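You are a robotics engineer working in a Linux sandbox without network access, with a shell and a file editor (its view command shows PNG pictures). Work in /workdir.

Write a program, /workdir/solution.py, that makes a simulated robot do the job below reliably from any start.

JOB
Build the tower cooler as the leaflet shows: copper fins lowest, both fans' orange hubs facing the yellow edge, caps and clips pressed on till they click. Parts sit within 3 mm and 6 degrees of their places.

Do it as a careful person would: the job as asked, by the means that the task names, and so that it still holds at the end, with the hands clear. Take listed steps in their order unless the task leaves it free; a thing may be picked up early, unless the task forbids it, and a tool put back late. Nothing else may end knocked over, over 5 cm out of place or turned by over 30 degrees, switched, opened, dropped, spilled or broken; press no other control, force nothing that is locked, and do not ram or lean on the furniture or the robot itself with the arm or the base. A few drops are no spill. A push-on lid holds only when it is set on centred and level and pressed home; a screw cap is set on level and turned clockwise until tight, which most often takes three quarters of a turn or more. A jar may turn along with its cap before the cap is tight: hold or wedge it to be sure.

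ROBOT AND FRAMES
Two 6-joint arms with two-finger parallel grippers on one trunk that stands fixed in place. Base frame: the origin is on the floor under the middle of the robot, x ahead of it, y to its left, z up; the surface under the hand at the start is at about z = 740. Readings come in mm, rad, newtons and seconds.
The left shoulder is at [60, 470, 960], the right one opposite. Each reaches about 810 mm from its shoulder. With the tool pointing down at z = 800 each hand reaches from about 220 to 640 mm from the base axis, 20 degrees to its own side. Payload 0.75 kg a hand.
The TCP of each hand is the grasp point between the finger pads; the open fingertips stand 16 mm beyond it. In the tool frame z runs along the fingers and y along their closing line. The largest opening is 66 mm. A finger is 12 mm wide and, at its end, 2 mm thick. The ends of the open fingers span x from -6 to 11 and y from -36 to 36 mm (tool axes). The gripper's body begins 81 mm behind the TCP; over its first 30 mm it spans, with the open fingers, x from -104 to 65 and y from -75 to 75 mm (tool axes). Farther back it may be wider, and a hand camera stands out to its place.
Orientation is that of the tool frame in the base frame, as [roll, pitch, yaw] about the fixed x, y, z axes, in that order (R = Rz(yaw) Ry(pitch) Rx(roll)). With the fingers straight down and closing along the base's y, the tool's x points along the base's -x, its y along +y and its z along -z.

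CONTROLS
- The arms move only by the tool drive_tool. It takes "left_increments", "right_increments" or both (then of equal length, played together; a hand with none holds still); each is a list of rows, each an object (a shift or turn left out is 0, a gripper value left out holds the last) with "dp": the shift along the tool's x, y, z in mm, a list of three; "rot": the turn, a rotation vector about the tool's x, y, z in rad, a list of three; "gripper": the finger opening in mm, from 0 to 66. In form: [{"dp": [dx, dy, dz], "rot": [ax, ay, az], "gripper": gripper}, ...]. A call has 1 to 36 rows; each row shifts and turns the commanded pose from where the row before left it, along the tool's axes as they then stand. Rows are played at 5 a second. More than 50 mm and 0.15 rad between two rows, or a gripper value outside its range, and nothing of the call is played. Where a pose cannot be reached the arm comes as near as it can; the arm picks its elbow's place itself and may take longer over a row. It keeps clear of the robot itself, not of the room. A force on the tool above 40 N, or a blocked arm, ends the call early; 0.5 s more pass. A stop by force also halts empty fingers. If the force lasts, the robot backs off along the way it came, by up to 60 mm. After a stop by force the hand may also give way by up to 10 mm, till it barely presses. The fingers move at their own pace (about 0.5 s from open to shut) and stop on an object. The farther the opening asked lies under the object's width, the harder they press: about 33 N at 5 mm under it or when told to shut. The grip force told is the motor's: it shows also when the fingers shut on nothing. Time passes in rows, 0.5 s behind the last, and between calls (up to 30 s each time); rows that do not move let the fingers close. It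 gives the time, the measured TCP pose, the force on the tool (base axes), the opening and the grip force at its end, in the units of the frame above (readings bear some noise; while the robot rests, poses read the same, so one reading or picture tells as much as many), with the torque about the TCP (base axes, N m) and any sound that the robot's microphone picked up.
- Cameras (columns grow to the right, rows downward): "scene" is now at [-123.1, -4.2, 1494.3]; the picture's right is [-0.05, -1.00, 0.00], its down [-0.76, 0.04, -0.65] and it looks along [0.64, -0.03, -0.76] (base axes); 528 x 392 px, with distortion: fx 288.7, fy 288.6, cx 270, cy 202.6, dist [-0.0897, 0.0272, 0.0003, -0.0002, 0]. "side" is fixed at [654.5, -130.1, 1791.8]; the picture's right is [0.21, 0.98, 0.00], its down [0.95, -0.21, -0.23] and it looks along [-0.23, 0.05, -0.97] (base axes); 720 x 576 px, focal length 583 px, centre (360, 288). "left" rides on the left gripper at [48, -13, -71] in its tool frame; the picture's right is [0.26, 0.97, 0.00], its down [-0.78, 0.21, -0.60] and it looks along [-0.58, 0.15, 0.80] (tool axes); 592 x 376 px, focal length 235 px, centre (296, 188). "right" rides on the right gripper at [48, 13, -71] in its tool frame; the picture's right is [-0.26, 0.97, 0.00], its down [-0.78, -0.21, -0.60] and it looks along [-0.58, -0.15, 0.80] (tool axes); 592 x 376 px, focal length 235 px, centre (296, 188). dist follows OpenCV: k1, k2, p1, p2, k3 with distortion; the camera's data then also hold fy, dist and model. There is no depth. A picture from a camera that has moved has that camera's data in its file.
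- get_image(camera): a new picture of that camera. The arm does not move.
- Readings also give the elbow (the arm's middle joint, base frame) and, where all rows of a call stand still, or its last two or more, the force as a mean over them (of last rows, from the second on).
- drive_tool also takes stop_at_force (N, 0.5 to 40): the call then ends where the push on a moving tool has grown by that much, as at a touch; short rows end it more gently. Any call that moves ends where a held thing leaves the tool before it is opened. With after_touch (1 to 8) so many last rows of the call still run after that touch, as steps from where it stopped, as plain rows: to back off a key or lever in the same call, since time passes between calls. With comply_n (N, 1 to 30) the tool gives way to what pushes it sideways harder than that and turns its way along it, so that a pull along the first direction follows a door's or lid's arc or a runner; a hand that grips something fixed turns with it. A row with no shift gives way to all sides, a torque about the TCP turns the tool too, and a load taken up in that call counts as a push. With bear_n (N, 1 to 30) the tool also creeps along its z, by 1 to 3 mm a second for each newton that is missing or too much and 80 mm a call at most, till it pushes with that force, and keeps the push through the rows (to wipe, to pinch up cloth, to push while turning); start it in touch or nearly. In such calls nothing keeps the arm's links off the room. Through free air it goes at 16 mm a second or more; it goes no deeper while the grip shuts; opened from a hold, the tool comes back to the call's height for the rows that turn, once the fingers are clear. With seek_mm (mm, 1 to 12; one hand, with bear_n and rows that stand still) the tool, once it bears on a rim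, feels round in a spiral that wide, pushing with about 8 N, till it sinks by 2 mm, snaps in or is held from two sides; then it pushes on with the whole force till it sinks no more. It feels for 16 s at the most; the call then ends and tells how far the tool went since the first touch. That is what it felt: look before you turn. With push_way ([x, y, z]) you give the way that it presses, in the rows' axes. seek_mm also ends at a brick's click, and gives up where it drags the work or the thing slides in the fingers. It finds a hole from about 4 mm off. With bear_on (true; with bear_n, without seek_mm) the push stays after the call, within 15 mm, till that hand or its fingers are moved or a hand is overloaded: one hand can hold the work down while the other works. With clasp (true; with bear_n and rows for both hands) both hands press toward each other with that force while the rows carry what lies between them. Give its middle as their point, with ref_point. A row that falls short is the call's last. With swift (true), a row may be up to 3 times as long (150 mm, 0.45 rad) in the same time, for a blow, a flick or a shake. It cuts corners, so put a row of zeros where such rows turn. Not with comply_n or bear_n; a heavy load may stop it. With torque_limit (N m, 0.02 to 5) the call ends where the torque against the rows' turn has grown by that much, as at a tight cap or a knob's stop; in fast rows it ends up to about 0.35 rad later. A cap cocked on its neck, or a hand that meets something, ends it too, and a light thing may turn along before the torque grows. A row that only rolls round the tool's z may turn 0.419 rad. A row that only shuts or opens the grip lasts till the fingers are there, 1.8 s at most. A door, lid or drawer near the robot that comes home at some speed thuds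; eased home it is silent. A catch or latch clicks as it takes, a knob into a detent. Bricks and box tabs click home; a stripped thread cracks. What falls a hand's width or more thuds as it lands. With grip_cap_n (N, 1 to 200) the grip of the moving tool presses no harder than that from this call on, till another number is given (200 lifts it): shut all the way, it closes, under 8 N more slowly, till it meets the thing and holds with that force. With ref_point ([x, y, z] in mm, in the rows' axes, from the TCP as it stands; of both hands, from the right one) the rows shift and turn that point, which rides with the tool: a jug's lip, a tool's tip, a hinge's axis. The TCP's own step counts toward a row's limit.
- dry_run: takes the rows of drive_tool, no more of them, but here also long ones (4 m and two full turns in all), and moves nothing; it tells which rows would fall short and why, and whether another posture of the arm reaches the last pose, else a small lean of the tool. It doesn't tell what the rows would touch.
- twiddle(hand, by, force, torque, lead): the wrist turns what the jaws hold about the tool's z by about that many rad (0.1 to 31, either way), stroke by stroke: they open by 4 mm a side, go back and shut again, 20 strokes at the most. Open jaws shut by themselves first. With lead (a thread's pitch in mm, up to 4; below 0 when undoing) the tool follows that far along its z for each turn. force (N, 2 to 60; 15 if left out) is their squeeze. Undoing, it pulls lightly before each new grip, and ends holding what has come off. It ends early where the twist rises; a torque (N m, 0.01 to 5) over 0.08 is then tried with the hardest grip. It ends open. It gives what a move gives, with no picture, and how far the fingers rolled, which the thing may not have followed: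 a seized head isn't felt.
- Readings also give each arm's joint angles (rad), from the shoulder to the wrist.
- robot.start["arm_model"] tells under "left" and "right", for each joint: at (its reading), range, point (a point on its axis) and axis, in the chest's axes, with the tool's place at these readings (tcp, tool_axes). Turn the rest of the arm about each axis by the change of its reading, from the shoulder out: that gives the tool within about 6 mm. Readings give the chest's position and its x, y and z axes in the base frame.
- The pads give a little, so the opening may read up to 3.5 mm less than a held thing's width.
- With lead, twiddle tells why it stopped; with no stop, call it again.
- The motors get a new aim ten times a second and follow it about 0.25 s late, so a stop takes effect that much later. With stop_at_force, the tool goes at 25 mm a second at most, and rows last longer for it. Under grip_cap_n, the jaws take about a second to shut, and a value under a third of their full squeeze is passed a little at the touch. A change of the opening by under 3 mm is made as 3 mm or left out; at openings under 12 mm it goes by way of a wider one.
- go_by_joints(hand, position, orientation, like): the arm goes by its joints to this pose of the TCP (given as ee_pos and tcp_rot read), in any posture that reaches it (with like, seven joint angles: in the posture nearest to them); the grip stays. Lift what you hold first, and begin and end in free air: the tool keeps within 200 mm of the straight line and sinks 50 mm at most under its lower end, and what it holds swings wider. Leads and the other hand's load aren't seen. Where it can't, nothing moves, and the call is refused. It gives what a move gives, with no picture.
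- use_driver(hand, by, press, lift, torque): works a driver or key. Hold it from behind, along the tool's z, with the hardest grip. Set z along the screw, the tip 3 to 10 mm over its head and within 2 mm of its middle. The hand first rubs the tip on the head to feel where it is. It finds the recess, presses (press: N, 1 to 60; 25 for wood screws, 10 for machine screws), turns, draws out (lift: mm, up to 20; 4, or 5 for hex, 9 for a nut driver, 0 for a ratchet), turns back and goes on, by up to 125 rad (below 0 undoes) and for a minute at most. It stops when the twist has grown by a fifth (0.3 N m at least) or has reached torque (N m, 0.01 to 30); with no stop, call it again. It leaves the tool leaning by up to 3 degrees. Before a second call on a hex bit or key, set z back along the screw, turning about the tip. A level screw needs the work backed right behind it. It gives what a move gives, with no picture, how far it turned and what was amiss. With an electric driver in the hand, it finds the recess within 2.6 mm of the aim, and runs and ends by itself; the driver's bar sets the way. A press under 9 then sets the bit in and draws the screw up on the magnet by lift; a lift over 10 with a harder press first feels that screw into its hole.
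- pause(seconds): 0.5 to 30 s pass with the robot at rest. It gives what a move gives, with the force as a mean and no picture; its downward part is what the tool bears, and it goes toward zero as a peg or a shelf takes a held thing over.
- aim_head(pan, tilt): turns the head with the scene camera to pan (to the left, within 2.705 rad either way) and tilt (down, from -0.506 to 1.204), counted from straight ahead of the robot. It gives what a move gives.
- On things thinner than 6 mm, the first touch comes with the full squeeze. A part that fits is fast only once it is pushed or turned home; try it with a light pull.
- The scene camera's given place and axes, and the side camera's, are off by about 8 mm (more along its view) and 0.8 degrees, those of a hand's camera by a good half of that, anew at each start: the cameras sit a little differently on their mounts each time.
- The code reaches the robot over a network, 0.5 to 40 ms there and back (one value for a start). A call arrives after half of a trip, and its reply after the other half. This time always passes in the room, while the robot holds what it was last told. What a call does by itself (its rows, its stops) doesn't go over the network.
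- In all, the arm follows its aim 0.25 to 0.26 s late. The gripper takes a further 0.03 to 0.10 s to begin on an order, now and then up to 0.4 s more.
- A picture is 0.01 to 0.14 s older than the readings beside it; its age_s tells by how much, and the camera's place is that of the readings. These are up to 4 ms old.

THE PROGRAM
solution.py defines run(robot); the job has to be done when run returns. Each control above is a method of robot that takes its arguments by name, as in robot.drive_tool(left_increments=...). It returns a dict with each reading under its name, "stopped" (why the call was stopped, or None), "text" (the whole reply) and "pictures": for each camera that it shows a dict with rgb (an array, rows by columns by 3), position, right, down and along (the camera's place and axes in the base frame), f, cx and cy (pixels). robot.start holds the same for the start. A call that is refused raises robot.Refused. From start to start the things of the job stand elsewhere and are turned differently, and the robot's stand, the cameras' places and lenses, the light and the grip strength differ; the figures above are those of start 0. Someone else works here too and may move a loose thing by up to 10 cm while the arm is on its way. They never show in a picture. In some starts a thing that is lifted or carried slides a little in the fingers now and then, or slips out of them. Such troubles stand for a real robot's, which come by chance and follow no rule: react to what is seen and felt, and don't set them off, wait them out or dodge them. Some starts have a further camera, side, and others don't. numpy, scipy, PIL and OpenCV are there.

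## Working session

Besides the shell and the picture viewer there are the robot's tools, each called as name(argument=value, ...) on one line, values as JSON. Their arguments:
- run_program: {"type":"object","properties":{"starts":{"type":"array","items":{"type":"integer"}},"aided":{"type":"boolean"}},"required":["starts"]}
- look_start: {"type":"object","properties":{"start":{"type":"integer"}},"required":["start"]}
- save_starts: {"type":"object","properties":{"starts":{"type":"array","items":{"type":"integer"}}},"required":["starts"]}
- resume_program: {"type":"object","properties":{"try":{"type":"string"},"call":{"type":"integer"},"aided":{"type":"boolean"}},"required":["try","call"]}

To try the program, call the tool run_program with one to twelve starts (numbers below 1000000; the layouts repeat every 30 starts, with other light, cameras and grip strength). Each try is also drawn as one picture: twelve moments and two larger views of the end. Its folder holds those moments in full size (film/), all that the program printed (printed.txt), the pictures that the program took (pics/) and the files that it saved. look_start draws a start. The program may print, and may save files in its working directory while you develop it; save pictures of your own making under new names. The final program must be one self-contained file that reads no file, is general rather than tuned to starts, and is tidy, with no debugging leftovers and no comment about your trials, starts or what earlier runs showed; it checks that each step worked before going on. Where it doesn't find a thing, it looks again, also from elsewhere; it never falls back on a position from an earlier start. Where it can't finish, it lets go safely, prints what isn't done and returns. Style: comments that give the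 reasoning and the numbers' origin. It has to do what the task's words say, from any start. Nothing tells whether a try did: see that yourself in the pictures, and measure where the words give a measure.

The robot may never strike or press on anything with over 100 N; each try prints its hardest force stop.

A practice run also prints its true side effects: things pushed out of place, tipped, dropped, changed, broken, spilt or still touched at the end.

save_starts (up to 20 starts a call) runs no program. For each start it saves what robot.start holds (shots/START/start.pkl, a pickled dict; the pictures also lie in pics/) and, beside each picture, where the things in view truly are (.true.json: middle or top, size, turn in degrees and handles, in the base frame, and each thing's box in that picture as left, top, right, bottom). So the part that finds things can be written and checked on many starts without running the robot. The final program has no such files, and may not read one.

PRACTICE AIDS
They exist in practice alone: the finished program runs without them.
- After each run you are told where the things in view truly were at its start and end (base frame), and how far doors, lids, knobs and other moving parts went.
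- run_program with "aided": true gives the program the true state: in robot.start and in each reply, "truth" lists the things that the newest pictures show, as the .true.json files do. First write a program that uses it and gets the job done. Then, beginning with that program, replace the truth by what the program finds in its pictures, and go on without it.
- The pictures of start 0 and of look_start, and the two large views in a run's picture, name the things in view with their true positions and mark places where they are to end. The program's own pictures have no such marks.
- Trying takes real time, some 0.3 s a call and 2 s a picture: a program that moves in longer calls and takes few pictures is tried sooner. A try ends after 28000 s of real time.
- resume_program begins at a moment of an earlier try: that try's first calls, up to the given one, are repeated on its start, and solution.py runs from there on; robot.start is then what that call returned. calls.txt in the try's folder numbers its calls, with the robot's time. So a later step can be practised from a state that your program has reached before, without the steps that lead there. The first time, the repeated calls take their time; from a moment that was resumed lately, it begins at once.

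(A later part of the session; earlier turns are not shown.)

```bash
cd /workdir && cat src/i_plan.py | cut -c1-200
```

```text
# ======================================================================================
# Planning: which hand takes a part, and how.  An upright tool is best.  Swinging the tips
# outward (pitch) gains up to 150 mm of reach; a grip askew turns the part as the fingers shut.
# ======================================================================================
TIP_HALF_WIDTH = 5.0
GENTLE = (0, 8, 15, 22, -10, -20)                       # degrees of pitch for putting a part on
ANY_PITCH = GENTLE + (29, 35, 40, 45, 50, 55, -30, -40)
STEEP = (45, 40, -40)                                   # the most that keeps the hand's body off the mat
ROLL = np.arange(0, 64, 9) * DEG                        # so far the hand turns with a part that it rolls up,
TIP_UP = np.array([73, 83, 93]) * DEG                   # and then it only draws the part's top along
Way = collections.namedtuple("Way", "cost part arm grip goal blockers")


class Hold:
    """A place to pinch a part: a frame with the fingertips at its origin, the closing line along
    y and the hand along z.  Only a `true` hold is good enough for putting the part on."""

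    def __init__(self, frame, width, cost=0.0, skews=(0,), true=False, spare=14.0, beyond=0.0, circular=False):
        self.frame, self.width, self.cost, self.skews, self.true = frame, width, cost, skews, true
        self.spare = spare          # how much wider the fingers open
        self.beyond = beyond        # how far pitched tips pass the place
        self.circular = circular    # whether every skew is as good as none


OVER_BAR = Hold(shift(z=17.5) @ turn(z=90 * DEG), 10, true=True)      # a clip from above


def holds(part):
    askew, lying = (0, 12, -12, 24, -24, 34, -34), turn(y=-90 * DEG)
    if part.kind == "core":     # low down, or a pull would tip it: the copper block, a tab, a pair of rods or one rod
        found = [Hold(shift(x, 0, z), 39, abs(x) / 3, spare=16) for x, z in ((0, 23), (12, 22), (-12, 22), (22, 21), (-22, 21), (30, 21), (-30, 21))]
        found += [Hold(shift(x, 0, 17.5), 23.6, 20, spare=16) for x in (-53, 53)]
        found += [Hold(shift(0, y, 36) @ turn(z=90 * DEG), 40, 20, spare=10, beyond=5) for y in (-12, 12)]
        return found + [Hold(shift(x, y, 34) @ turn(z=np.arctan2(y, x) + a * DEG), 6, 25, spare=9, beyond=5)
                        for x, y in PIPES + POSTS for a in (-70, -50, -25, 0, 25, 50, 70)]
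    if part.kind == "fan":
        return [Hold(shift(x, 0, 72), 25, abs(x), askew + (46, -46), x == 0, 20) for x in (0, 15, -15, 28, -28)]
    if part.kind == "cap":      # one on its side may lie against something, so it can be taken off its middle or by its ends
        return {0: [Hold(shift(z=4), 12, 0, range(-90, 90, 15), True, circular=True)],
                90: [Hold(shift(4.8, 0, 6) @ lying, 12, beyond=1.5)]
                + [Hold(shift(4.8, 0, z) @ lying, 12, 12, spare=8) for z in (2.5, 9.5)]
                + [Hold(shift(4.8, y, 6) @ lying @ turn(z=90 * DEG), 12.3, 20, spare=8) for y in (-3, 3)],
                180: [Hold(shift(z=8.3) @ turn(y=np.pi), 12, 0, range(0, 360, 20), circular=True)]}[tilt_of(part.pose)]
    if part.kind == "clip":
        if tilt_of(part.pose) == 0:
            return [OVER_BAR]
        across = lying @ turn(z=90 * DEG)       # the bar beside the socket, the bar with the socket, or the socket
        return ([Hold(shift(3, y, 19.35) @ across, 9.3, 5 + abs(abs(y) - 33), askew + (46, -46), True) for y in (-33, 33, -27, 27, -39, 39, -21, 21)]
                + [Hold(shift(3, 0, 12) @ across, 24, 0, askew[:3]), Hold(shift(3, 0, 6) @ lying, 12, 25, askew[:5]),
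                   Hold(shift(2, 0, 2) @ lying, 12, 35, askew[:5])])
    floor = POCKET_FLOOR if part.kind == "cradle" else 0.0
    found = [Hold(shift(x, 0, floor + 2), 44.1, abs(x), askew, abs(x) < 20) for x in (0, 12, -12, 27, -27)]
    if part.kind == "cradle":   # or one of its walls
        found += [Hold(shift(0, y, floor + 3), 3, 45, askew + (46, -46)) for y in (-49.5, 49.5)]
        found += [Hold(shift(x, y, floor + 3) @ turn(z=90 * DEG), 3.6, 55, askew[:3]) for x in (-42.3, 42.3) for y in (-35, 35)]
    return found


class Grip:
    """A hold with a turn of the hand.  `tool` is the hand's pose in the part's frame as the
    fingers shut, and `held` the part's pose in the tool frame afterwards."""

    def __init__(self, hold, flip, pitch=0.0, skew=0.0):
        self.hold, self.pitch, self.skew = hold, pitch, 0.0 if hold.circular else skew
        frame = hold.frame @ shift(hold.beyond * np.sign(pitch) * np.cos(flip), 0, TIP_HALF_WIDTH * abs(np.sin(pitch)))
        self.tool = frame @ pointing_down(flip + skew, pitch) @ shift(*-TIP)
        self.held = inv(frame @ pointing_down(flip, pitch) @ shift(*-TIP))
        self.opening = min(WIDEST, hold.width / np.cos(self.skew) + 2 * TIP_HALF_WIDTH * abs(np.tan(self.skew)) + hold.spare)


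def grips(part, pitches, true):
    """(cost, grip), cheapest first."""
    options = [(hold.cost + abs(pitch) * (1 + (pitch < 0) / 4) + 1.5 * abs(skew) * (not hold.circular), hold, flip, pitch, skew)
               for hold in holds(part) if hold.true or not true
               for skew in hold.skews if hold.circular or not true or abs(skew) <= 12
               for flip in (0, np.pi) for pitch in pitches]
    options.sort(key=lambda option: option[0])
    return ((cost, Grip(hold, flip, pitch * DEG, skew * DEG)) for cost, hold, flip, pitch, skew in options)


def posture_cost(arm, T):
    """A stretched arm or a wrist near its stops leaves little room for corrections."""
    q = arm.joints_for(T)
    return max(0.0, arm.stretch(T) - REACH + 25) / 3 + 2 * abs(q[5]) + 10 * max(0.0, abs(q[5]) - 2.3) + 3 * abs(q[3])


def can_work(arm, T, rise):
    """Whether the hand gets to a pose and straight up from it."""
    return arm.reaches(T, 6) and arm.reaches(shift(z=rise) @ T, 4) and abs(arm.joints_for(T)[5] - arm.joints_for(shift(z=rise) @ T)[5]) < 1


def ground_points(kind, pose):
    """Points about 12 mm apart under a part that lies square to the axes."""
    corners = corners_of(kind, pose)
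    return lattice(*(np.linspace(a, b, int((b - a) / 12) + 2) for a, b in zip(corners.min(0)[:2], corners.max(0)[:2])), 0)


def half_size(kind, pose):
    """A level frame on the mat under a part's middle, and the part's half length and half width in it."""
    frame = shift(*centre_of(kind, pose)[:2], TABLE) @ turn(z=heading(pose, level_axis(pose)))
    return frame, np.abs(carry(inv(frame), corners_of(kind, pose))).max(0) * (1, 1, 0)


def pushed(kind, pose, point, stroke):
    """Where a part ends if a point of it is pushed along.  The friction under it is taken to act
    on a ring at the mean distance of its underside from its middle."""
    frame, half = half_size(kind, pose)
    centre, spread, move = frame[:3, 3], half @ half / 3.5, np.eye(4)
    for _ in range(8):
        pivot = carry(move, centre)
        lever = np.cross(UP, carry(move, point) - pivot)
        spin = lever @ stroke / 8 / (spread + lever @ lever)
        move = shift(*pivot + stroke / 8 - spin * lever) @ turn(z=spin) @ shift(*-pivot) @ move
    return move @ pose


def lies_on(upper, lower):
    """Whether lifting one part would disturb another.  Between two that only touch, a small
    or a higher one counts as the upper."""
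    def rank(part):
        return part.kind in ("cap", "clip"), middle(part)[2]

    if "core" in (upper.kind, lower.kind) or norm(upper.pose[:3, 3] - lower.pose[:3, 3]) > 130 or rank(upper) <= rank(lower):
        return False
    points = carry(upper.pose, SHAPES[upper.kind].edges[:, :3])
    return any(SHAPES[lower.kind].depth(carry(inv(lower.pose), points - rise * UP)).max() > 0 for rise in (4, 10, 20))


class Planner(Bench):
    def in_the_way(self, T, opening, but=None, margin=2.0, under=()):
        """The parts that the hand would touch on coming down to pose T; None if it would touch the bench
        or (beyond doubt, on a grid this coarse) a prop, or if its body would come low over things that are not known."""
        points, body = carry(T, hand_points(opening)), carry(T, HAND_BODY)
        unknown = ~self.mat[cells(body[body[:, 2] < TABLE + 26])]
        if (points[:, 2].min() < TABLE - 1.5 or self.leeway_of(points) < margin - 5
                or body[:, 2].min() < TABLE + 9 or unknown.sum() > 0.1 * len(unknown)):
            return None
        touched = []
        for part in self.standing(but):
            near = points[(norm(points[:, :2] - part.pose[:2, 3], axis=1) < 95) & (points[:, 2] < CRUISE)]
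            near = np.vstack([near + rise * UP for rise in (0, 5, 12)])
            most = 1.0 if part in under else -margin
            if len(near) and (self.shape_of(part).depth(carry(inv(part.pose), near)).max() > most
                              or (part is self.core and rod_depth(inv(part.pose) @ T, opening) > most)):
                touched.append(part)
        return touched

    def lying_on(self, part):
        return [p for p in self.loose if p is not part and lies_on(p, part)]

    def picks(self, arm, part, pitches=ANY_PITCH, true=False, limit=14):
        """The arm's cheapest ways to take a part: (cost, grip, parts to clear away first)."""
        found, shape = [], self.shape_of(part)
        if norm(part.pose[:2, 3] - arm.shoulder[:2]) > REACH + HAND:
            return found
        under = [p for p in self.loose if p is not part and lies_on(part, p)] + [self.core] * int(part.pose[2, 3] > TABLE + 20)
        for cost, grip in grips(part, pitches, true):
            T = part.pose @ grip.tool
            if (not can_work(arm, T, 25) or shape.depth(carry(grip.tool, hand_points(grip.opening))).max() > -1.0
                    or (part is self.core and not clears_rods(grip.tool, grip.opening))):
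                continue
            blockers = self.in_the_way(T, grip.opening, part, under=under)
            if blockers is not None and not set(blockers) & {self.core, *under, *self.stuck}:
                failures = sum(norm(offset(tool, grip.tool) * (1, 1, 1, 20, 20, 20)) < 8 for tool in part.failed)
                crowding = max(10 - self.leeway_of(carry(T, finger_points(grip.opening))), 0)
                found.append((cost + posture_cost(arm, T) + 80 * len(blockers) + 25 * failures + 8 * crowding, grip, blockers))
                limit -= not (blockers or crowding)
                if not limit:
                    break
        return sorted(found, key=lambda pick: pick[0])

    def best_goal(self, arm, held, width, goals, rise, part=None, bound=np.inf):
        """Of the goals (cost, pose), cheapest first, the best for a part held this way: (cost, pose)."""
        best, tool = (bound, None), inv(held)
        for cost, goal in goals:
            T = goal @ tool
            if cost >= best[0]:
                break
            if T[2, 2] < -0.55 and can_work(arm, T, rise) and cost + posture_cost(arm, T) < best[0]:
                on_tower = norm((goal - self.core.pose)[:2, 3]) < 45      # where room is tight, but the camera aims the hand
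                if self.in_the_way(T, width + 6, part, 0.3 if on_tower else 3) == []:
                    best = cost + posture_cost(arm, T), goal
        return best

    def plan(self, part, goals, rise, pitches=ANY_PITCH, true=False):
        """The cheapest way to bring a part to one of the goals, or None."""
        best, way = np.inf, None
        for arm in self.arms:
            for cost, grip, blockers in self.picks(arm, part, pitches, true, 40 if true else 14):
                more, goal = self.best_goal(arm, grip.held, grip.hold.width, goals, rise, part, best - cost)
                if goal is not None:
                    best, way = cost + more, Way(cost + more, part, arm, grip, goal, blockers)
        return way

    def brushed(self, arm, part, start, end, in_hole=False):
        """The other parts that the shut hand would touch while it pushes a part; None if it cannot make that push."""
        if not (can_work(arm, start, 25) and arm.reaches(end, 3)):
            return None
        touched = set()
        for share in (0, 1, 0.5, 0.25, 0.75):
            near = self.in_the_way(start + share * (end - start), 0, part if share or in_hole else None)
            if near is None or part in near or self.core in near:
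                return None
            touched.update(near)
        return list(touched)

    def best_push(self, arm, part, cost_at, height=2.0):
        """The push, this high above the mat, that lowers cost_at(the part's pose) most; or None.  The fingertips' lower
        corner goes beside the part, behind a clip's bar, or into a hole.  In place of a grip, this way has the hand's two poses."""
        frame, half = half_size(part.kind, part.pose)
        inward, room = unit((arm.shoulder - frame[:3, 3]) * (1, 1, 0)), self.room([part])
        contacts = [(carry(frame, (normal + along * np.cross(UP, normal)) * half + height * UP), -frame[:3, :3] @ normal, (9, 15))
                    for normal in np.array([(1, 0, 0), (0, 1, 0), (-1, 0, 0), (0, -1, 0)]) for along in (-0.8, 0, 0.8)]
        if part.kind == "clip":
            contacts += [(carry(part.pose, (0, y, 19)) * (1, 1, 0) + (TABLE + 5) * UP, inward, (15, 19)) for y in (-36, -26, -16, 16, 26, 36)]
        elif part.kind not in ("fan", "cap") and not part.awkward:
            deck = CRADLE_DECK if part.kind == "cradle" else PLATE
            contacts += [(carry(part.pose, (x, y, deck - 3.5)), inward, (0,)) for x, y in PIPES + POSTS]
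        best = Way(cost_at(part.pose) - 4, *[None] * 5)
        for (point, way, backs), stroke in itertools.product(contacts, (70, 50, 30, 15)):
            pose = pushed(part.kind, part.pose, point, stroke * way)
            cost = cost_at(pose) if room[cells(corners_of(part.kind, pose))].min() > 3 else np.inf
            for back, pitch in itertools.product(backs, np.array((0, 29, 35, 40, 44, 48)) * DEG):
                T = pointing_down(np.arctan2(-inward[1], -inward[0]), pitch) @ shift(*-TIP - (TIP_HALF_WIDTH, 0, 0))
                start, end = shift(*point - back * way) @ T, shift(*point + stroke * way) @ T
                near = self.brushed(arm, part, start, end, not back) if cost < best.cost and (back or pitch) else None
                if near is not None:
                    more = sum(40 if other.kind == "fan" else 5 for other in near)      # a fan falls easily
                    best = min(best, Way(cost + more, part, arm, (start, end), pose, near), key=lambda option: option.cost)
        return best if best.part and corners_of(part.kind, part.pose)[:, 2].min() < TABLE + 4 else None

    def push_into_reach(self, part):
        """The push that does most to bring a grip within reach, or None."""
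        arm, tools = self.nearest_arm(middle(part)), [Grip(hold, flip, 45 * DEG).tool for hold in holds(part) for flip in (0, np.pi)]
        return self.best_push(arm, part, lambda pose: min(arm.stretch(pose @ tool) for tool in tools) + norm(centre_of(part.kind, pose) - arm.shoulder) / 2)

    def push_clear(self, part):
        """The push that does most to get a part away from the others, and nearer if it is far; or None."""
        room = self.room([part])

        def cost_at(pose):
            far = min(norm(pose[:2, 3] - arm.shoulder[:2]) for arm in self.arms) - 560
            return max(far, 0) / 3 - 3 * min(room[cells(corners_of(part.kind, pose))].min(), 25)

        return min(filter(None, (self.best_push(arm, part, cost_at) for arm in self.arms)), key=lambda way: way.cost, default=None)

    def best_roll(self, part, pose, room):
        """The best way to roll a part that lies flat at this pose up onto an edge, or None.  In place of
        a grip, it has the frame of that edge and the hand's poses in it."""
        (frame, half), top = half_size(part.kind, pose), corners_of(part.kind, pose)[:, 2].max()
        thickness, ways = 25 if part.kind == "fan" else 22, []
        for quarter, flip, pitch, arm in itertools.product(range(4), (0, np.pi), (0, 12, 24, 35, -15), self.arms):
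            width, length = np.roll(half[:2], quarter)
            edge = shift(z=top - thickness - TABLE) @ frame @ turn(z=quarter * np.pi / 2) @ shift(y=-length)
            # One fingertip goes 8 mm down the side, and the other as far across the top as it can.
            hand = shift(0, -31.5, TIP_HALF_WIDTH * abs(np.sin(pitch * DEG))) @ pointing_down(flip, pitch * DEG) @ shift(*-TIP)
            hands = [turn(x=angle) @ shift(0, 2 * length, thickness - 8) @ turn(x=-7.3 * DEG - max(angle - ROLL[-1], 0)) @ hand
                     for angle in (*ROLL, *TIP_UP)]
            poses = [edge @ T for T in hands]
            if (can_work(arm, poses[0], 35) and all(arm.reaches(T, 10) for T in poses)
                    and np.abs(np.diff([arm.joints_for(T) for T in poses], axis=0)).max() < 0.6):
                near = [self.in_the_way(T, WIDEST, part) for T in poses]
                landing = room[cells(carry(edge, lattice(np.linspace(-width, width, 5), (-10, -20, -32), 0)))].min()
                if None not in near and self.core not in sum(near, []) and landing > 0:
                    near, failures = list(set(sum(near, []))), sum(norm(offset(T, poses[0])) < 15 for T in part.failed)
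                    cost = abs(pitch) + length + max(posture_cost(arm, T) for T in poses) + 80 * len(near) + 25 * failures
                    ways.append(Way(cost, part, arm, (edge, hands), None, near))
        return min(ways, key=lambda way: way.cost, default=None)

    def push_to_roll(self, part):
        """The push that does most to bring a part that lies flat to where it can be rolled, or None.
        That takes some room, and a place within 480 mm of a shoulder."""
        room, stretch = self.room([part]), np.min([norm((BENCH - arm.shoulder)[:, :2], axis=1) for arm in self.arms], axis=0)
        drawbacks = np.maximum(stretch - 480, 0) + np.maximum(330 - BENCH[:, 0], 0) + 3 * np.maximum(85 - room.ravel(), 0)

        def cost_at(pose):
            roll = self.best_roll(part, pose, room)
            return roll.cost if roll else 300 + (drawbacks + norm((BENCH - centre_of(part.kind, pose))[:, :2], axis=1) / 2).min()

        return min(filter(None, (self.best_push(arm, part, cost_at, 15) for arm in self.arms)), key=lambda way: way.cost, default=None)

    def best_shove(self, part):
        """The best push that knocks a part over the right way or off what it leans on, or None.
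        Its grip is as with best_push."""
        points, room, ways = carry(part.pose, SHAPES[part.kind].edges[:, :3]), self.room([part]), []
        top, face = points[:, 2].max() - 7, part.pose[:3, {"fan": 1, "clip": 0}.get(part.kind, 2)]
        # Near its top is best, but there the tower may be in the way.
        for height, angle in itertools.product((top, min(top, middle(part)[2])), np.arange(0, 360, 30) * DEG):
            way, layer = np.array([np.cos(angle), np.sin(angle), 0]), points[np.abs(points[:, 2] - height) < 7]
            before, after = (np.array([self.tower.depth(carry(inv(self.core.pose), P)).max(), -self.leeway_of(P)]) for P in (points, points + 25 * way))
            if (after > np.maximum(before, 0) + 3).any():       # it would be jammed against the tower, or shift a prop
                continue
            stroke = 30 - ((layer - layer.mean(0)) @ way).min()
            point = np.r_[layer.mean(0)[:2], height] + (30 - stroke) * way
            # A cradle has to fall onto its underside.
            falls = -face @ way if part.kind == "cradle" and face[2] > -0.5 else abs(face @ way)
            there = middle(part) + 60 * way
            cost = (4 * (top - height) - 200 * falls - 2 * min(room[cells(there)], 70) + 4 * max(self.brink - there[0], 0)
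                    + min(norm((there - arm.shoulder)[:2]) for arm in self.arms) / 3)
            for arm, pitch, yaw in itertools.product(self.arms, np.array((0, 20, 35, 45, -25)) * DEG, (0, -1.3, 1.3)):
                T = pointing_down(np.arctan2(*(point - arm.shoulder)[1::-1]) + yaw, pitch) @ shift(*-TIP)
                start, end = shift(*point - 16 * way) @ T, shift(*point + stroke * way) @ T
                near = self.brushed(arm, part, start, end)
                if near is not None:
                    failures = sum(norm((T - start)[:3, 3]) < 20 for T in part.failed)
                    ways.append(Way(cost + 30 * abs(pitch) + 10 * abs(yaw) + 80 * (len(near) + failures), part, arm, (start, end),
                                    shift(*40 * way) @ part.pose, near))
        return min(ways, key=lambda way: way.cost, default=None)

    # ---- room on the mat
    def room(self, but=(), reserved=NOWHERE):
        """For each cell, the distance to the nearest thing, if the parts in `but` were gone."""
        bare = self.mat.copy()
        for part in but:
            bare |= footprint(part.kind, part.pose, 12 if part.kind in ("fan", "core") else 8) & ~self.props
        for part in self.standing():
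            if part not in but:
                bare &= ~footprint(part.kind, part.pose, 12 if part.kind in ("fan", "core") else 0)
        return depth_in(bare & ~reserved)

    def spots(self, part, rest, reserved=NOWHERE):
        """All (cost, pose) at which a part can rest on bare mat; it is better with room around it, near by, and off the brink."""
        outline, room, found = ground_points(part.kind, rest), self.room(reserved=reserved), []
        places = lattice(np.arange(270, 620, 10), np.arange(-450, 300, 10), 0)
        drawbacks = norm(places[:, :2] - part.pose[:2, 3], axis=1) / 50 + np.maximum(self.brink - places[:, 0], 0) / 2
        for yaw in np.arange(0, 360, 20) * DEG:
            spare, pose = room[cells(places[:, None] + carry(turn(z=yaw), outline))].min(1), turn(z=yaw) @ rest
            costs = 2 * np.maximum(22 - spare, 0) + drawbacks
            found += [(cost, shift(*place) @ pose) for cost, place in zip(costs[spare >= 8], places[spare >= 8])]
        return found

    def handy_spots(self, part, rest, reserved=NOWHERE, arm=None):
        """The best of those spots that an upright hand (the right one, if none is named) reaches easily."""
        shoulder = (arm or self.arms[1]).shoulder[:2]
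        spots = [(cost + max(norm(pose[:2, 3] - shoulder) - 500, 0) / 3, pose) for cost, pose in self.spots(part, rest, reserved)]
        return sorted(spots, key=lambda spot: spot[0])[:900]

    def plan_relay(self, part, finals):
        """The cheapest way to set a part down where one of these (cost, arm, grip) can take it, or None.  At times only a few
        dozen spots suit both arms, so none is left out; they are tried in the order of what they cost at the least."""
        spots = self.spots(part, on_mat(part.kind, tilt_of(part.pose)))
        firsts = [(arm, *pick) for arm in self.arms for pick in self.picks(arm, part, limit=60)]
        if not (spots and firsts):
            return None
        costs, poses = map(np.array, zip(*spots))
        costs += np.maximum(norm(poses[:, :2, 3] - self.nearest_arm(middle(part)).shoulder[:2], axis=1) - 540, 0) / 5

        def strain(arm, tool):
            stretch = norm((poses @ tool @ (0, 0, -HAND, 1))[:, :3] - arm.shoulder, axis=1)
            return np.where(stretch < REACH - 6, np.maximum(stretch - REACH + 40, 0) / 2, np.inf)

        def onward(k):
            for j in np.argsort(taking[k])[:np.isfinite(taking[k]).sum()]:
                _, arm, grip = finals[j]
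                T = poses[k] @ grip.tool
                if arm.reaches(T, 20) and self.in_the_way(T, grip.opening, part, 5) == []:
                    return taking[k, j] + posture_cost(arm, T)
            return np.inf

        bringing = np.transpose([cost + strain(arm, inv(grip.held)) for arm, cost, grip, _ in firsts])
        taking = np.transpose([cost + strain(arm, grip.tool) for cost, arm, grip in finals])
        least, best, way = costs + bringing.min(1) + taking.min(1), np.inf, None
        for k in np.argsort(least):
            if least[k] + 12 >= best:       # two postures seldom cost less than that
                break
            totals = costs[k] + onward(k) + bringing[k]
            for j in np.argsort(totals)[:np.sum(totals < best)]:
                arm, _, grip, blockers = firsts[j]
                cost, goal = self.best_goal(arm, grip.held, grip.hold.width, [(totals[j], poses[k])], 25, part, best)
                if goal is not None:
                    best, way = cost, Way(cost, part, arm, grip, goal, blockers)
        return way
```

```bash
cd /workdir && cat src/b_shape.py | cut -c1-200; cat src/h_bench.py | cut -c1-200
```

```text
# ======================================================================================
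# Shapes: convex solids, and points on their edges to look for in pictures.
# ======================================================================================
def rectangle(x0, x1, y0, y1, radius=0.0):
    if not radius:
        return np.array([[x1, y0], [x1, y1], [x0, y1], [x0, y0]], float)
    a = np.linspace(-90, 0, 4) * DEG
    corners = rectangle(x0 + radius, x1 - radius, y0 + radius, y1 - radius)
    return np.vstack([c + radius * np.c_[np.cos(a + k * np.pi / 2), np.sin(a + k * np.pi / 2)]
                      for k, c in enumerate(corners)])


def circle(x, y, radius, sides=20):
    a = np.arange(sides) * 2 * np.pi / sides
    return np.c_[x + radius * np.cos(a), y + radius * np.sin(a)]


class Shape:
    """A union of convex solids.  Each edge point has a place, a tangent, the normals of its
    two faces, a flag for a crease (else it shows only as an outline) and a weight."""

    def __init__(self, spacing=2.5):
        self.spacing = spacing
        self.solids = []
        self.edges = np.zeros((0, 14))

    def line(self, a, b, n1, n2, crease=True, weight=1.0):
        length = norm(b - a)
        n = int(length / self.spacing + 0.77) or 1
        at = a + np.outer((np.arange(n) + 0.5) / n, b - a)
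        rest = np.r_[unit(b - a), n1, n2, crease, weight * min(1.0, 2 * length / n / self.spacing)]
        if weight:
            self.edges = np.vstack([self.edges, np.c_[at, np.tile(rest, (n, 1))]])

    def prism(self, outline, z0, z1, top=None, frame=np.eye(4), weights=(1.0, 1.0, 1.0)):
        """A solid between two anticlockwise outlines; weights: lower rim, sides, upper rim."""
        n = len(outline)
        low = carry(frame, np.c_[outline, np.full(n, z0)])
        high = carry(frame, np.c_[outline if top is None else top, np.full(n, z1)])
        up = frame[:3, 2]
        sides = unit(np.cross(np.roll(low, -1, 0) - low, high - low))
        for i in range(n):
            j = (i + 1) % n
            self.line(low[i], low[j], sides[i], -up, weight=weights[0])
            self.line(low[i], high[i], sides[i - 1], sides[i], sides[i - 1] @ sides[i] < 0.8, weights[1])
            self.line(high[i], high[j], sides[i], up, weight=weights[2])
        normals = np.vstack([sides, up, -up])
        self.solids.append((normals, (normals * np.vstack([low, high[0], low[0]])).sum(1), np.vstack([low, high])))
        return self

    def mark(self, outline, z, frame=np.eye(4), weight=1.0):
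        """The rim of a hole or of a painted patch on a flat face."""
        at = carry(frame, np.c_[outline, np.full(len(outline), z)])
        for a, b in zip(at, np.roll(at, -1, 0)):
            self.line(a, b, frame[:3, 2], frame[:3, 2], weight=weight)
        return self

    def add(self, other, T=np.eye(4), weight=1.0):
        R = T[:3, :3]
        if weight:
            e = other.edges.copy()
            e[:, :12] = (e[:, :12].reshape(-1, 4, 3) @ R.T).reshape(-1, 12)
            e[:, :3] += T[:3, 3]
            e[:, 13] *= weight
            self.edges = np.vstack([self.edges, e])
        for normals, levels, corners in other.solids:
            self.solids.append((normals @ R.T, levels + normals @ R.T @ T[:3, 3], carry(T, corners)))
        return self

    def hides(self, eye, points, margin=-0.15):
        """Which points have a solid between them and the eye (solids grown by margin)."""
        hidden = np.zeros(len(points), bool)
        rays = points - eye
        for normals, levels, _ in self.solids:
            rate = rays @ normals.T
            t = (levels + margin - normals @ eye) / np.where(np.abs(rate) < 1e-9, 1e-9, rate)
            enter = np.where(rate < 0, t, 0).max(1)
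            leave = np.where(rate >= 0, t, 1).min(1)
            hidden |= enter < leave
        return hidden

    def depth(self, points):
        """About how far each point lies inside the shape; negative outside."""
        return np.max([(levels - points @ normals.T).min(1) for normals, levels, _ in self.solids], axis=0)

    def seen_from(self, eye):
        e = self.edges
        front1 = ((eye - e[:, :3]) * e[:, 6:9]).sum(1) > 0
        front2 = ((eye - e[:, :3]) * e[:, 9:12]).sum(1) > 0
        e = e[(front1 != front2) | (front1 & (e[:, 12] > 0))]
        return e[~self.hides(eye, e[:, :3])]


# Views that cover the bench: (x, y, the way the camera looks).  The second set looks from other
# sides, for what the first one missed.
VIEWS = [{"right": [(300, -110, 0.2), (420, -110, 0.2), (540, -110, 0.2), (670, -110, 0.2), (670, -380, 0.2), (540, -380, 0.2),
                    (420, -380, 0.2), (300, -380, 0.2), (400, -270, 1.7), (450, -80, 1.7), (520, -380, -1.2)],
          "left": [(300, 170, -0.2), (420, 170, -0.2), (540, 170, -0.2), (620, 60, -0.2), (400, 20, -1.8), (430, 250, 1.0)]},
         {"right": [(x, y, yaw) for y, yaw in ((-480, -1.0), (-330, 1.2), (-180, -0.6), (-30, 1.2)) for x in (290, 430, 570, 690)],
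          "left": [(x, y, yaw) for y, yaw in ((300, -1.2), (120, 0.6)) for x in (300, 450, 600)]}]
CELL = BENCH[1, 0] - BENCH[0, 0]
GRID = len(set(BENCH[:, 1])), len(set(BENCH[:, 0]))
NOWHERE = np.zeros(GRID, bool)


def cells(points):
    """Row and column of the bench's grid under each point."""
    index = np.clip(np.rint((points[..., 1::-1] - BENCH[0, 1::-1]) / CELL), 0, np.subtract(GRID, 1)).astype(int)
    return index[..., 0], index[..., 1]


def hull(rows, columns):
    """The grid cells between these."""
    return cv2.fillConvexPoly(np.zeros(GRID, np.uint8), cv2.convexHull(np.c_[columns, rows].astype(np.int32)), 1) > 0


def grown(mask, margin):
    """The grid cells within this distance of these; a negative margin shrinks them."""
    disc = cv2.getStructuringElement(cv2.MORPH_ELLIPSE, (2 * round(abs(margin) / CELL) + 1,) * 2)
    return (cv2.dilate if margin > 0 else cv2.erode)(mask.astype(np.uint8), disc) > 0


def broad(mask):
    """These grid cells, without the specks and spurs among them."""
    return grown(grown(mask, -8), 8)


def depth_in(mask):
    """For each grid cell, the distance to the nearest one that is not among these."""
    return CELL * cv2.distanceTransform(mask.astype(np.uint8), cv2.DIST_L2, 5)


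def footprint(kind, pose, margin=0.0):
    """The grid cells under a part."""
    return grown(hull(*cells(corners_of(kind, pose))), margin)


def middle(part):
    return centre_of(part.kind, part.pose)


def believed(stays):
    """The best attested stays of each kind.  Larger parts go first, and what would stand
    inside one of them is some detail of it."""
    chosen = []
    for kind, count in COUNTS.items():
        taken = np.zeros(GRID, bool)
        for part in chosen:
            if part.kind != "cover" or kind == "fan":
                taken |= footprint(part.kind, part.pose, 20 if kind == "fan" and part.kind in PACKS else 0)
        candidates = [s for s in stays if s.kind == kind and (kind == "clip" or not taken[cells(middle(s))])]
        chosen += sorted(candidates, key=lambda s: -s.evidence)[:count]
    return chosen


class Bench:
    """The parts that are still loose, the tower, and where the mat is bare."""

    def __init__(self, robot):
        self.arms = [Arm(robot, "left"), Arm(robot, "right")]
        self.loose = []
        self.lost = []                  # parts that are not where they were
        self.stuck = set()              # parts that can be neither lifted nor pushed, until something else has moved
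        self.core = None
        self.sited = False              # whether the core stands where it is to be built on
        self.built = []                 # (kind, pose on the core) of what has been put on
        self.tower = SHAPES["core"]
        self.mat = np.zeros(GRID, bool)
        self.props = NOWHERE            # where other things than parts stand on the mat
        self.leeway = np.ones(GRID)     # the distance to those; negative under them
        self.dead_ends = []             # the places at which something seemed to lie that could not be taken

    def other(self, arm):
        return self.arms[arm is self.arms[0]]

    def shape_of(self, part):
        return self.tower if part is self.core else SHAPES[part.kind]

    def standing(self, but=None):
        return [part for part in self.loose + [self.core] if part not in (None, but)]

    def add_to_tower(self, kind, seat):
        """The more play a part has on the tower, the less its edges say about where the rods are."""
        self.built.append((kind, seat))
        self.tower = Shape().add(self.tower).add(SHAPES[kind], seat, {"cap": 1.0, "cover": 0.5, "cradle": 0.5}.get(kind, 0.1))

    def take_away(self, part):
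        """What lay with bare mat all round it leaves bare mat."""
        self.loose.remove(part)
        self.stuck.clear()
        under = footprint(part.kind, part.pose, 12 if part.kind == "fan" else 8)
        around = footprint(part.kind, part.pose, 20) & ~under
        for other in self.standing():
            around &= ~footprint(other.kind, other.pose, 8)
        if around.any() and self.mat[around].mean() > 0.85:
            self.mat |= under & ~self.props

    def lose(self, part):
        """Note that a part has to be looked for; returns the trouble to be raised."""
        if part in self.loose:
            self.take_away(part)
        self.lost.append(part)
        return Trouble("the %s is not where it was" % part.kind)

    def note_mat(self, picture):
        """Where a picture shows bare mat, but not so far off and so aslant that a pixel spans over 5 mm of it."""
        pixels, sights = picture.project(BENCH + TABLE * UP), picture.eye - BENCH - TABLE * UP
        sharp = norm(sights, axis=1) ** 2 < 5 * picture.focal * sights[:, 2]
        bare = cv2.erode(colours(picture)["mat"].astype(np.uint8), np.ones((2, 2), np.uint8))
        self.mat |= (sharp & picture.shows(pixels) & (picture.at(bare, pixels) > 0)).reshape(GRID)
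        self.note_props(self.props & ~broad(self.mat))      # specks of mat may be only mirrored in a cap

    def find_props(self):
        """Whatever covers a wide patch of the mat and is no part is a prop: the packs' tray, a plate with pegs, the leaflet."""
        covered = hull(*np.nonzero(broad(self.mat))) & ~self.mat
        for part in self.standing():
            if part.kind in ("core", "cradle", "cover", "fan"):
                covered &= ~footprint(part.kind, part.pose, 4)
        self.note_props(covered & grown(grown(covered, -16), 24))

    def note_props(self, props):
        self.props = broad(props)
        inside, outside = depth_in(self.props), np.minimum(depth_in(~self.props), 99)
        self.leeway = gaussian_filter(np.where(self.props, CELL / 2 - inside, outside - CELL / 2), 0.7)

    def leeway_of(self, points):
        """How far these points keep from the props.  The flat ones are 8 mm high, and a grip may be 2 mm too high."""
        low = points[points[:, 2] < TABLE + 6]
        return map_coordinates(self.leeway, (low - BENCH[0]).T[1::-1] / CELL, order=1, mode="nearest").min(initial=99)

    @property
    def brink(self):
        """The x beyond which nothing bounces off the bench if it is dropped: 130 mm behind the mat's front edge."""
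        return BENCH[0, 0] + CELL * np.argmax(self.mat.mean(0) > 0.3) + 130

    def look(self, arm):
        picture = arm.look()
        self.note_mat(picture)
        return picture

    def view(self, arm, target, distance, yaw=None):
        """A picture of a place, or None if the arm cannot get one."""
        pose = arm.viewpoint(np.asarray(target, float), distance, yaw)
        if pose is not None and arm.load is None:
            self.other(arm).park()
            arm.travel(pose, grip=0)
            return arm.look()

    def nearest_arm(self, place):
        return min(self.arms, key=lambda arm: (arm.load is not None, norm(place - arm.shoulder)))

    def closer_views(self, part, k):
        """Two views from either side of a part; the larger k, the more from the side."""
        place = middle(part)
        arm = self.nearest_arm(place)
        if part.kind == "fan" and k and not part.awkward:       # its faces show best at the wide picture's ends
            outward = np.arctan2(*(place - arm.shoulder)[1::-1])
            return [(arm, place + side * (60 + 30 * k) * part.pose[:3, 1], 250, outward + wrap(heading(part.pose) - outward, np.pi)) for side in (-1, 1)]
        yaws = np.array([-1, 1]) * (0.4 + 0.5 * k)
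        if part.kind == "cradle" or part.awkward:       # these fill the picture's clear band from top to bottom
            return [(arm, place + np.sign(yaw) * carry(turn(z=yaw), (0, 60, 0)), 270, yaw) for yaw in yaws]
        return [(arm, place + np.sign(yaw) * 50 * part.pose[:3, level_axis(part.pose)], 260, yaw) for yaw in yaws]

    def wide_views(self, views):
        return [(arm, (x, y, TABLE), 370, yaw) for arm in self.arms[::-1] for x, y, yaw in views[arm.side]]

    # ---- finding everything
    def survey(self):
        """Look over the whole bench, and again closely at whatever stays doubtful."""
        pictures, sightings = [], []

        def take(views):
            for picture in filter(None, (self.view(*view) for view in views)):
                pictures.append(copy.copy(picture))     # without the large maps that are made next
                sightings.extend(Sighting(picture, kind, fit) for kind, fit in parts_in(picture))
            return believed(reconciled(self.arms, sightings))

        for views in VIEWS:
            parts = take(self.wide_views(views))
            for k in range(3):
                closer = [view for part in parts if part.doubtful for view in self.closer_views(part, k)]
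                parts = take(closer) if closer else parts
            if len(parts) == sum(COUNTS.values()) and not any(part.doubtful for part in parts):
                break
        while pictures:
            picture = pictures.pop()
            picture.camera = picture.arm.pose_at(picture.q) @ picture.arm.mount
            self.note_mat(picture)
        for part in parts:
            print("   survey", part.kind, part.pose[:3, 3], round(lean(part.pose) / DEG), round(part.evidence, 2), round(part.hub, 2))
            part.settle()
            if part.kind == "cap" and any(p.kind == "cover" and footprint(p.kind, p.pose)[cells(middle(part))] for p in parts):
                part.pose = level(part.pose, TABLE + PLATE)
        # What has not been seen is searched for one by one, beginning in the middle of the bench.
        self.lost = [Stay(kind, shift(450, -100, TABLE)) for kind in COUNTS for _ in range(COUNTS[kind] - sum(p.kind == kind for p in parts))]
        self.core = next(part for part in parts + self.lost if part.kind == "core")
        self.loose = [part for part in parts if part is not self.core]
        self.find_props()

    # ---- finding one part again
    def screens_for(self, part):
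        """(shape, pose) of what may hide some of a part."""
        return [(self.shape_of(p), p.pose) for p in self.standing(part) if norm(p.pose[:3, 3] - part.pose[:3, 3]) < 160]

    def unaccounted(self, part, pose):
        """Whether what was seen at this pose can be this part: it is not one that is known, or some detail of one."""
        place, (apart, clear) = centre_of(part.kind, pose), (8, 3) if part.kind == "cap" else (14, 0)
        if sum(norm(place - other) < 12 for other in self.dead_ends) > 1:
            return False
        return corners_of(part.kind, pose)[:, 2].min() > TABLE - 20 and all(
            norm(middle(p) - place) > apart if p.kind == part.kind else self.shape_of(p).depth(carry(inv(p.pose), place[None]))[0] < -clear
            for p in self.standing(part))

    def borne(self, stay):
        """Whether the bench, a prop or a part is under what was seen.  If not, it may be a drawing in the leaflet."""
        corners = corners_of(stay.kind, stay.pose)
        return corners[:, 2].min() < TABLE + 20 or any(
            self.shape_of(p).depth(carry(inv(p.pose), corners)).max() > -15 for p in self.standing())

    def strays(self, picture, part):
        """Sightings of this part's kind, however it lies, that no known part accounts for."""
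        kind, others = part.kind, self.standing(part)
        tower = [(self.tower, self.core.pose)] * (part is not self.core)

        def unknown(fit):
            return self.unaccounted(part, fit.pose)

        if kind == "cap":       # a sighting does not tell its height, so the known caps are blanked out
            for pose in [p.pose for p in others if p.kind == kind] + [self.core.pose @ seat for k, seat in self.built if k == kind]:
                picture.blind |= picture.outline(SHAPES[kind], pose, 2)
            fits = sorted(caps_in(picture, tower), key=lambda fit: norm((fit.pose - part.pose)[:2, 3]))
            return [Sighting(picture, kind, fit) for fit in fits]
        fits = list(filter(unknown, sighted(picture, kind, lies_of(kind)[0])))
        if not any(fit.share > 0.85 for fit in fits):
            # It may lie on the tower; or against or under something, and have no outline on that side.
            on_tower, blanked = BENCH[norm((BENCH - self.core.pose[:3, 3])[:, :2], axis=1) < 75], copy.copy(picture)
            blanked.blind = np.bitwise_or.reduce([picture.blind] + [picture.outline(self.shape_of(p), p.pose, 2) for p in others])
            for view, rise, places in ((picture, 0, BENCH), (picture, 40, on_tower), (picture, 100, on_tower), (blanked, 0, BENCH)):
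                for lie in lies_of(kind):
                    fits += filter(unknown, sighted(view, kind, lie._replace(rest=shift(z=rise) @ lie.rest), True, places))
        return [Sighting(picture, kind, fit, tower) for fit in distinct(fits, lambda pose: centre_of(kind, pose))]

    def sight_again(self, picture, part, stay):
        """The sightings of a lost part near where it was last seen: from some sides a clip or a
        cradle looks much the same whichever way up it is."""
        if part.kind == "cap":
            misses = [(norm(picture.project(s.pose[:3, 3]) - picture.project(stay.pose[:3, 3])), s) for s in self.strays(picture, part)]
            return [s for miss, s in sorted(misses, key=lambda item: item[0])[:1] if miss < 25]

        def fit_from(pose, spread):
            starts = [turned(pose, a * DEG, centre) for a in (-6, 0, 6)]
            fit = picture.find(SHAPES[part.kind], starts, 20, spread, screens, 5)
            return picture.fit(SHAPES[part.kind], fit.pose, spread, screens=screens)

        def fit_turned(x, y):
            fit = fit_from(stay.pose @ shift(*centre) @ turn(x * DEG, y * DEG) @ shift(*-centre), (15, 15, 15, 0.15, 0.15, 0.15))
            square = grounded(part.kind, fit.pose)
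            if square is not None:      # that is how most things come to rest, so it is believed if it fits about as well
                other = fit_from(square, prior_in(inv(square)[:3, :3], (15, 15, 2, 0.008, 0.008, 0.15)))
                fit = other if other.share > fit.share - 0.04 else fit
            return fit if convincing(picture, part.kind, fit) and fit.seen > 50 else None

        screens, centre, fits = self.screens_for(stay) if part is not self.core else (), centre_of(part.kind, np.eye(4)), []
        for roll in {"clip": (0, 90, 180, 270), "cradle": (0, 180)}.get(part.kind, (0,)):
            fits += filter(None, [fit_turned(0, roll)])
            if part.kind not in ("core", "clip") and not any(fit.share > 0.85 and fit.seen > 150 for fit in fits):
                # What leans on something may have been taken for upright, or the other way round.
                leaning = filter(None, (fit_turned(x, roll + y) for x, y in ((30, 0), (-30, 0), (0, 30), (0, -30))))
                fits += sorted(leaning, key=lambda fit: fit.merit)[-1:]
        return [Sighting(picture, part.kind, fit, screens) for fit in fits]

    def examine(self, part, views):
        """Whether further views bear out these (lists of sightings) of a lost part; if so it gets its new pose."""
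        stay = consensus(views)
        for k in range(3):
            for picture in filter(None, (self.view(*view) for view in self.closer_views(stay, k))):
                views.append(self.sight_again(picture, part, stay))
                stay = consensus(views)
            print("   examine", part.kind, middle(stay), round(lean(stay.pose) / DEG), [[(round(s.share, 2), s in stay.sightings) for s in v] for v in views], round(stay.hub, 2))
            if len(stay.sightings) <= k + 1:
                return False
            if not stay.doubtful:
                break
        if stay.doubtful or stay.sunken or not self.borne(stay) or not self.unaccounted(part, stay.pose):
            return False
        stay.settle()
        if part.kind == "cap" and norm(middle(stay) - middle(part)) < 12:       # these views do not tell how it lies
            stay.pose = shift(*middle(stay) - middle(part)) @ part.pose
        part.pose, part.flat, part.rest = stay.pose, stay.flat, stay.rest
        return True

    def look_for(self, part, views, tried):
        """Whether one of these views shows a lost part.  No place is tried more than twice."""
        for picture in filter(None, (self.view(*view) for view in views)):
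            self.note_mat(picture)
            if part is self.core and self.built:        # its colours are covered up by now
                if self.measure(picture, part, 110, range(-40, 41, 10), least=0.6):
                    return True
                continue
            for sighting in self.strays(picture, part):
                if sum(norm(centre_of(part.kind, sighting.pose) - place) < 25 for place in tried) < 2:
                    tried.append(centre_of(part.kind, sighting.pose))
                    if self.examine(part, [[sighting] + self.sight_again(picture, part, Stay(part.kind, sighting.pose))]):
                        return True
        return False

    def look_round(self, part, place):
        """Whether slanting views from all round a place, taken together, show a lost part.
        One picture alone seldom tells how something leans."""
        views = [(self.nearest_arm(place), place + side * carry(turn(z=yaw), (0, 130, 0)), 320, yaw) for yaw in (0.8, 0, -0.8) for side in (-1, 1)]
        pictures = list(filter(None, (self.view(*view) for view in views)))
        poses = carved(pictures, part.kind, place, [(self.shape_of(p), p.pose) for p in self.standing()]) if pictures else ()
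        options = [[self.sight_again(picture, part, Stay(part.kind, pose)) for picture in pictures] for pose in poses]
        options = [(consensus(views), views) for views in options if any(views)]
        options.sort(key=lambda option: -sum(s.merit for s in option[0].sightings))
        print("   round", [(middle(stay).round(), round(lean(stay.pose) / DEG), len(stay.sightings), round(stay.evidence, 2)) for stay, _ in options])
        return any(self.examine(part, views) for stay, views in options[:3] if len(stay.sightings) > 1 and self.unaccounted(part, stay.pose))

    def find_again(self, part, everywhere=True):
        """Look for a lost part, first around its last place; whether it was found."""
        last, tried = part.pose[:3, 3] * (1, 1, 0) + TABLE * UP, []
        found = (self.look_for(part, [(self.nearest_arm(last), last, 340, yaw) for yaw in (None, 1.0, -1.0)], tried)
                 or everywhere and (part.kind not in ("core", "cap") and self.look_round(part, last)
                                    or self.look_for(part, [view for views in VIEWS for view in self.wide_views(views)], tried)))
        self.loose += [part] * (found and part is not self.core)
        return found

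    # ---- finding one part exactly
    def has_ground(self, cap, pose):
        """Whether a cap could rest at this pose: on the bench, well onto a prop, on a part, or on something beside the mat."""
        place = centre_of("cap", pose)
        grounds = [self.leeway < -3, *(footprint(p.kind, p.pose) for p in self.standing(cap)), ~grown(self.mat, 12)]
        return place[2] < TABLE + 10 or any(ground[cells(place)] for ground in grounds)

    def measure(self, picture, part, reach, turns=(0,), screens=(), least=0.5):
        """Update a part's pose from a picture, if at least this share of its edges is found."""
        screens = list(screens) + self.screens_for(part)
        if part.kind == "cap":
            fits, least = cap_near(picture, part.pose, reach), 0.33     # shiny as it is, its outline is faint in places
            fit = max(fits, key=lambda fit: fit.share + 0.04 * (fit is fits[0]) + 0.2 * self.has_ground(part, fit.pose))
        else:
            start, spread = part.resting(), (10, 10, 1.5, 0.004, 0.004, 0.1) if part.flat else (10, 10, 2.5, 0.025, 0.025, 0.1)
            fit = picture.find(self.shape_of(part), [turned(start, a * DEG) for a in turns], reach, prior_in(inv(start)[:3, :3], spread), screens)
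        print("   measure", part.kind, round(fit.share, 2), round(fit.seen), offset(part.pose, fit.pose) * (1, 1, 1, 57, 57, 57),
              "" if part.kind == "cap" else painted(picture, PAINT[part.kind], fit.pose)[:, 0])
        if fit.share > least:
            part.pose = fit.pose
        return fit.share > least
```

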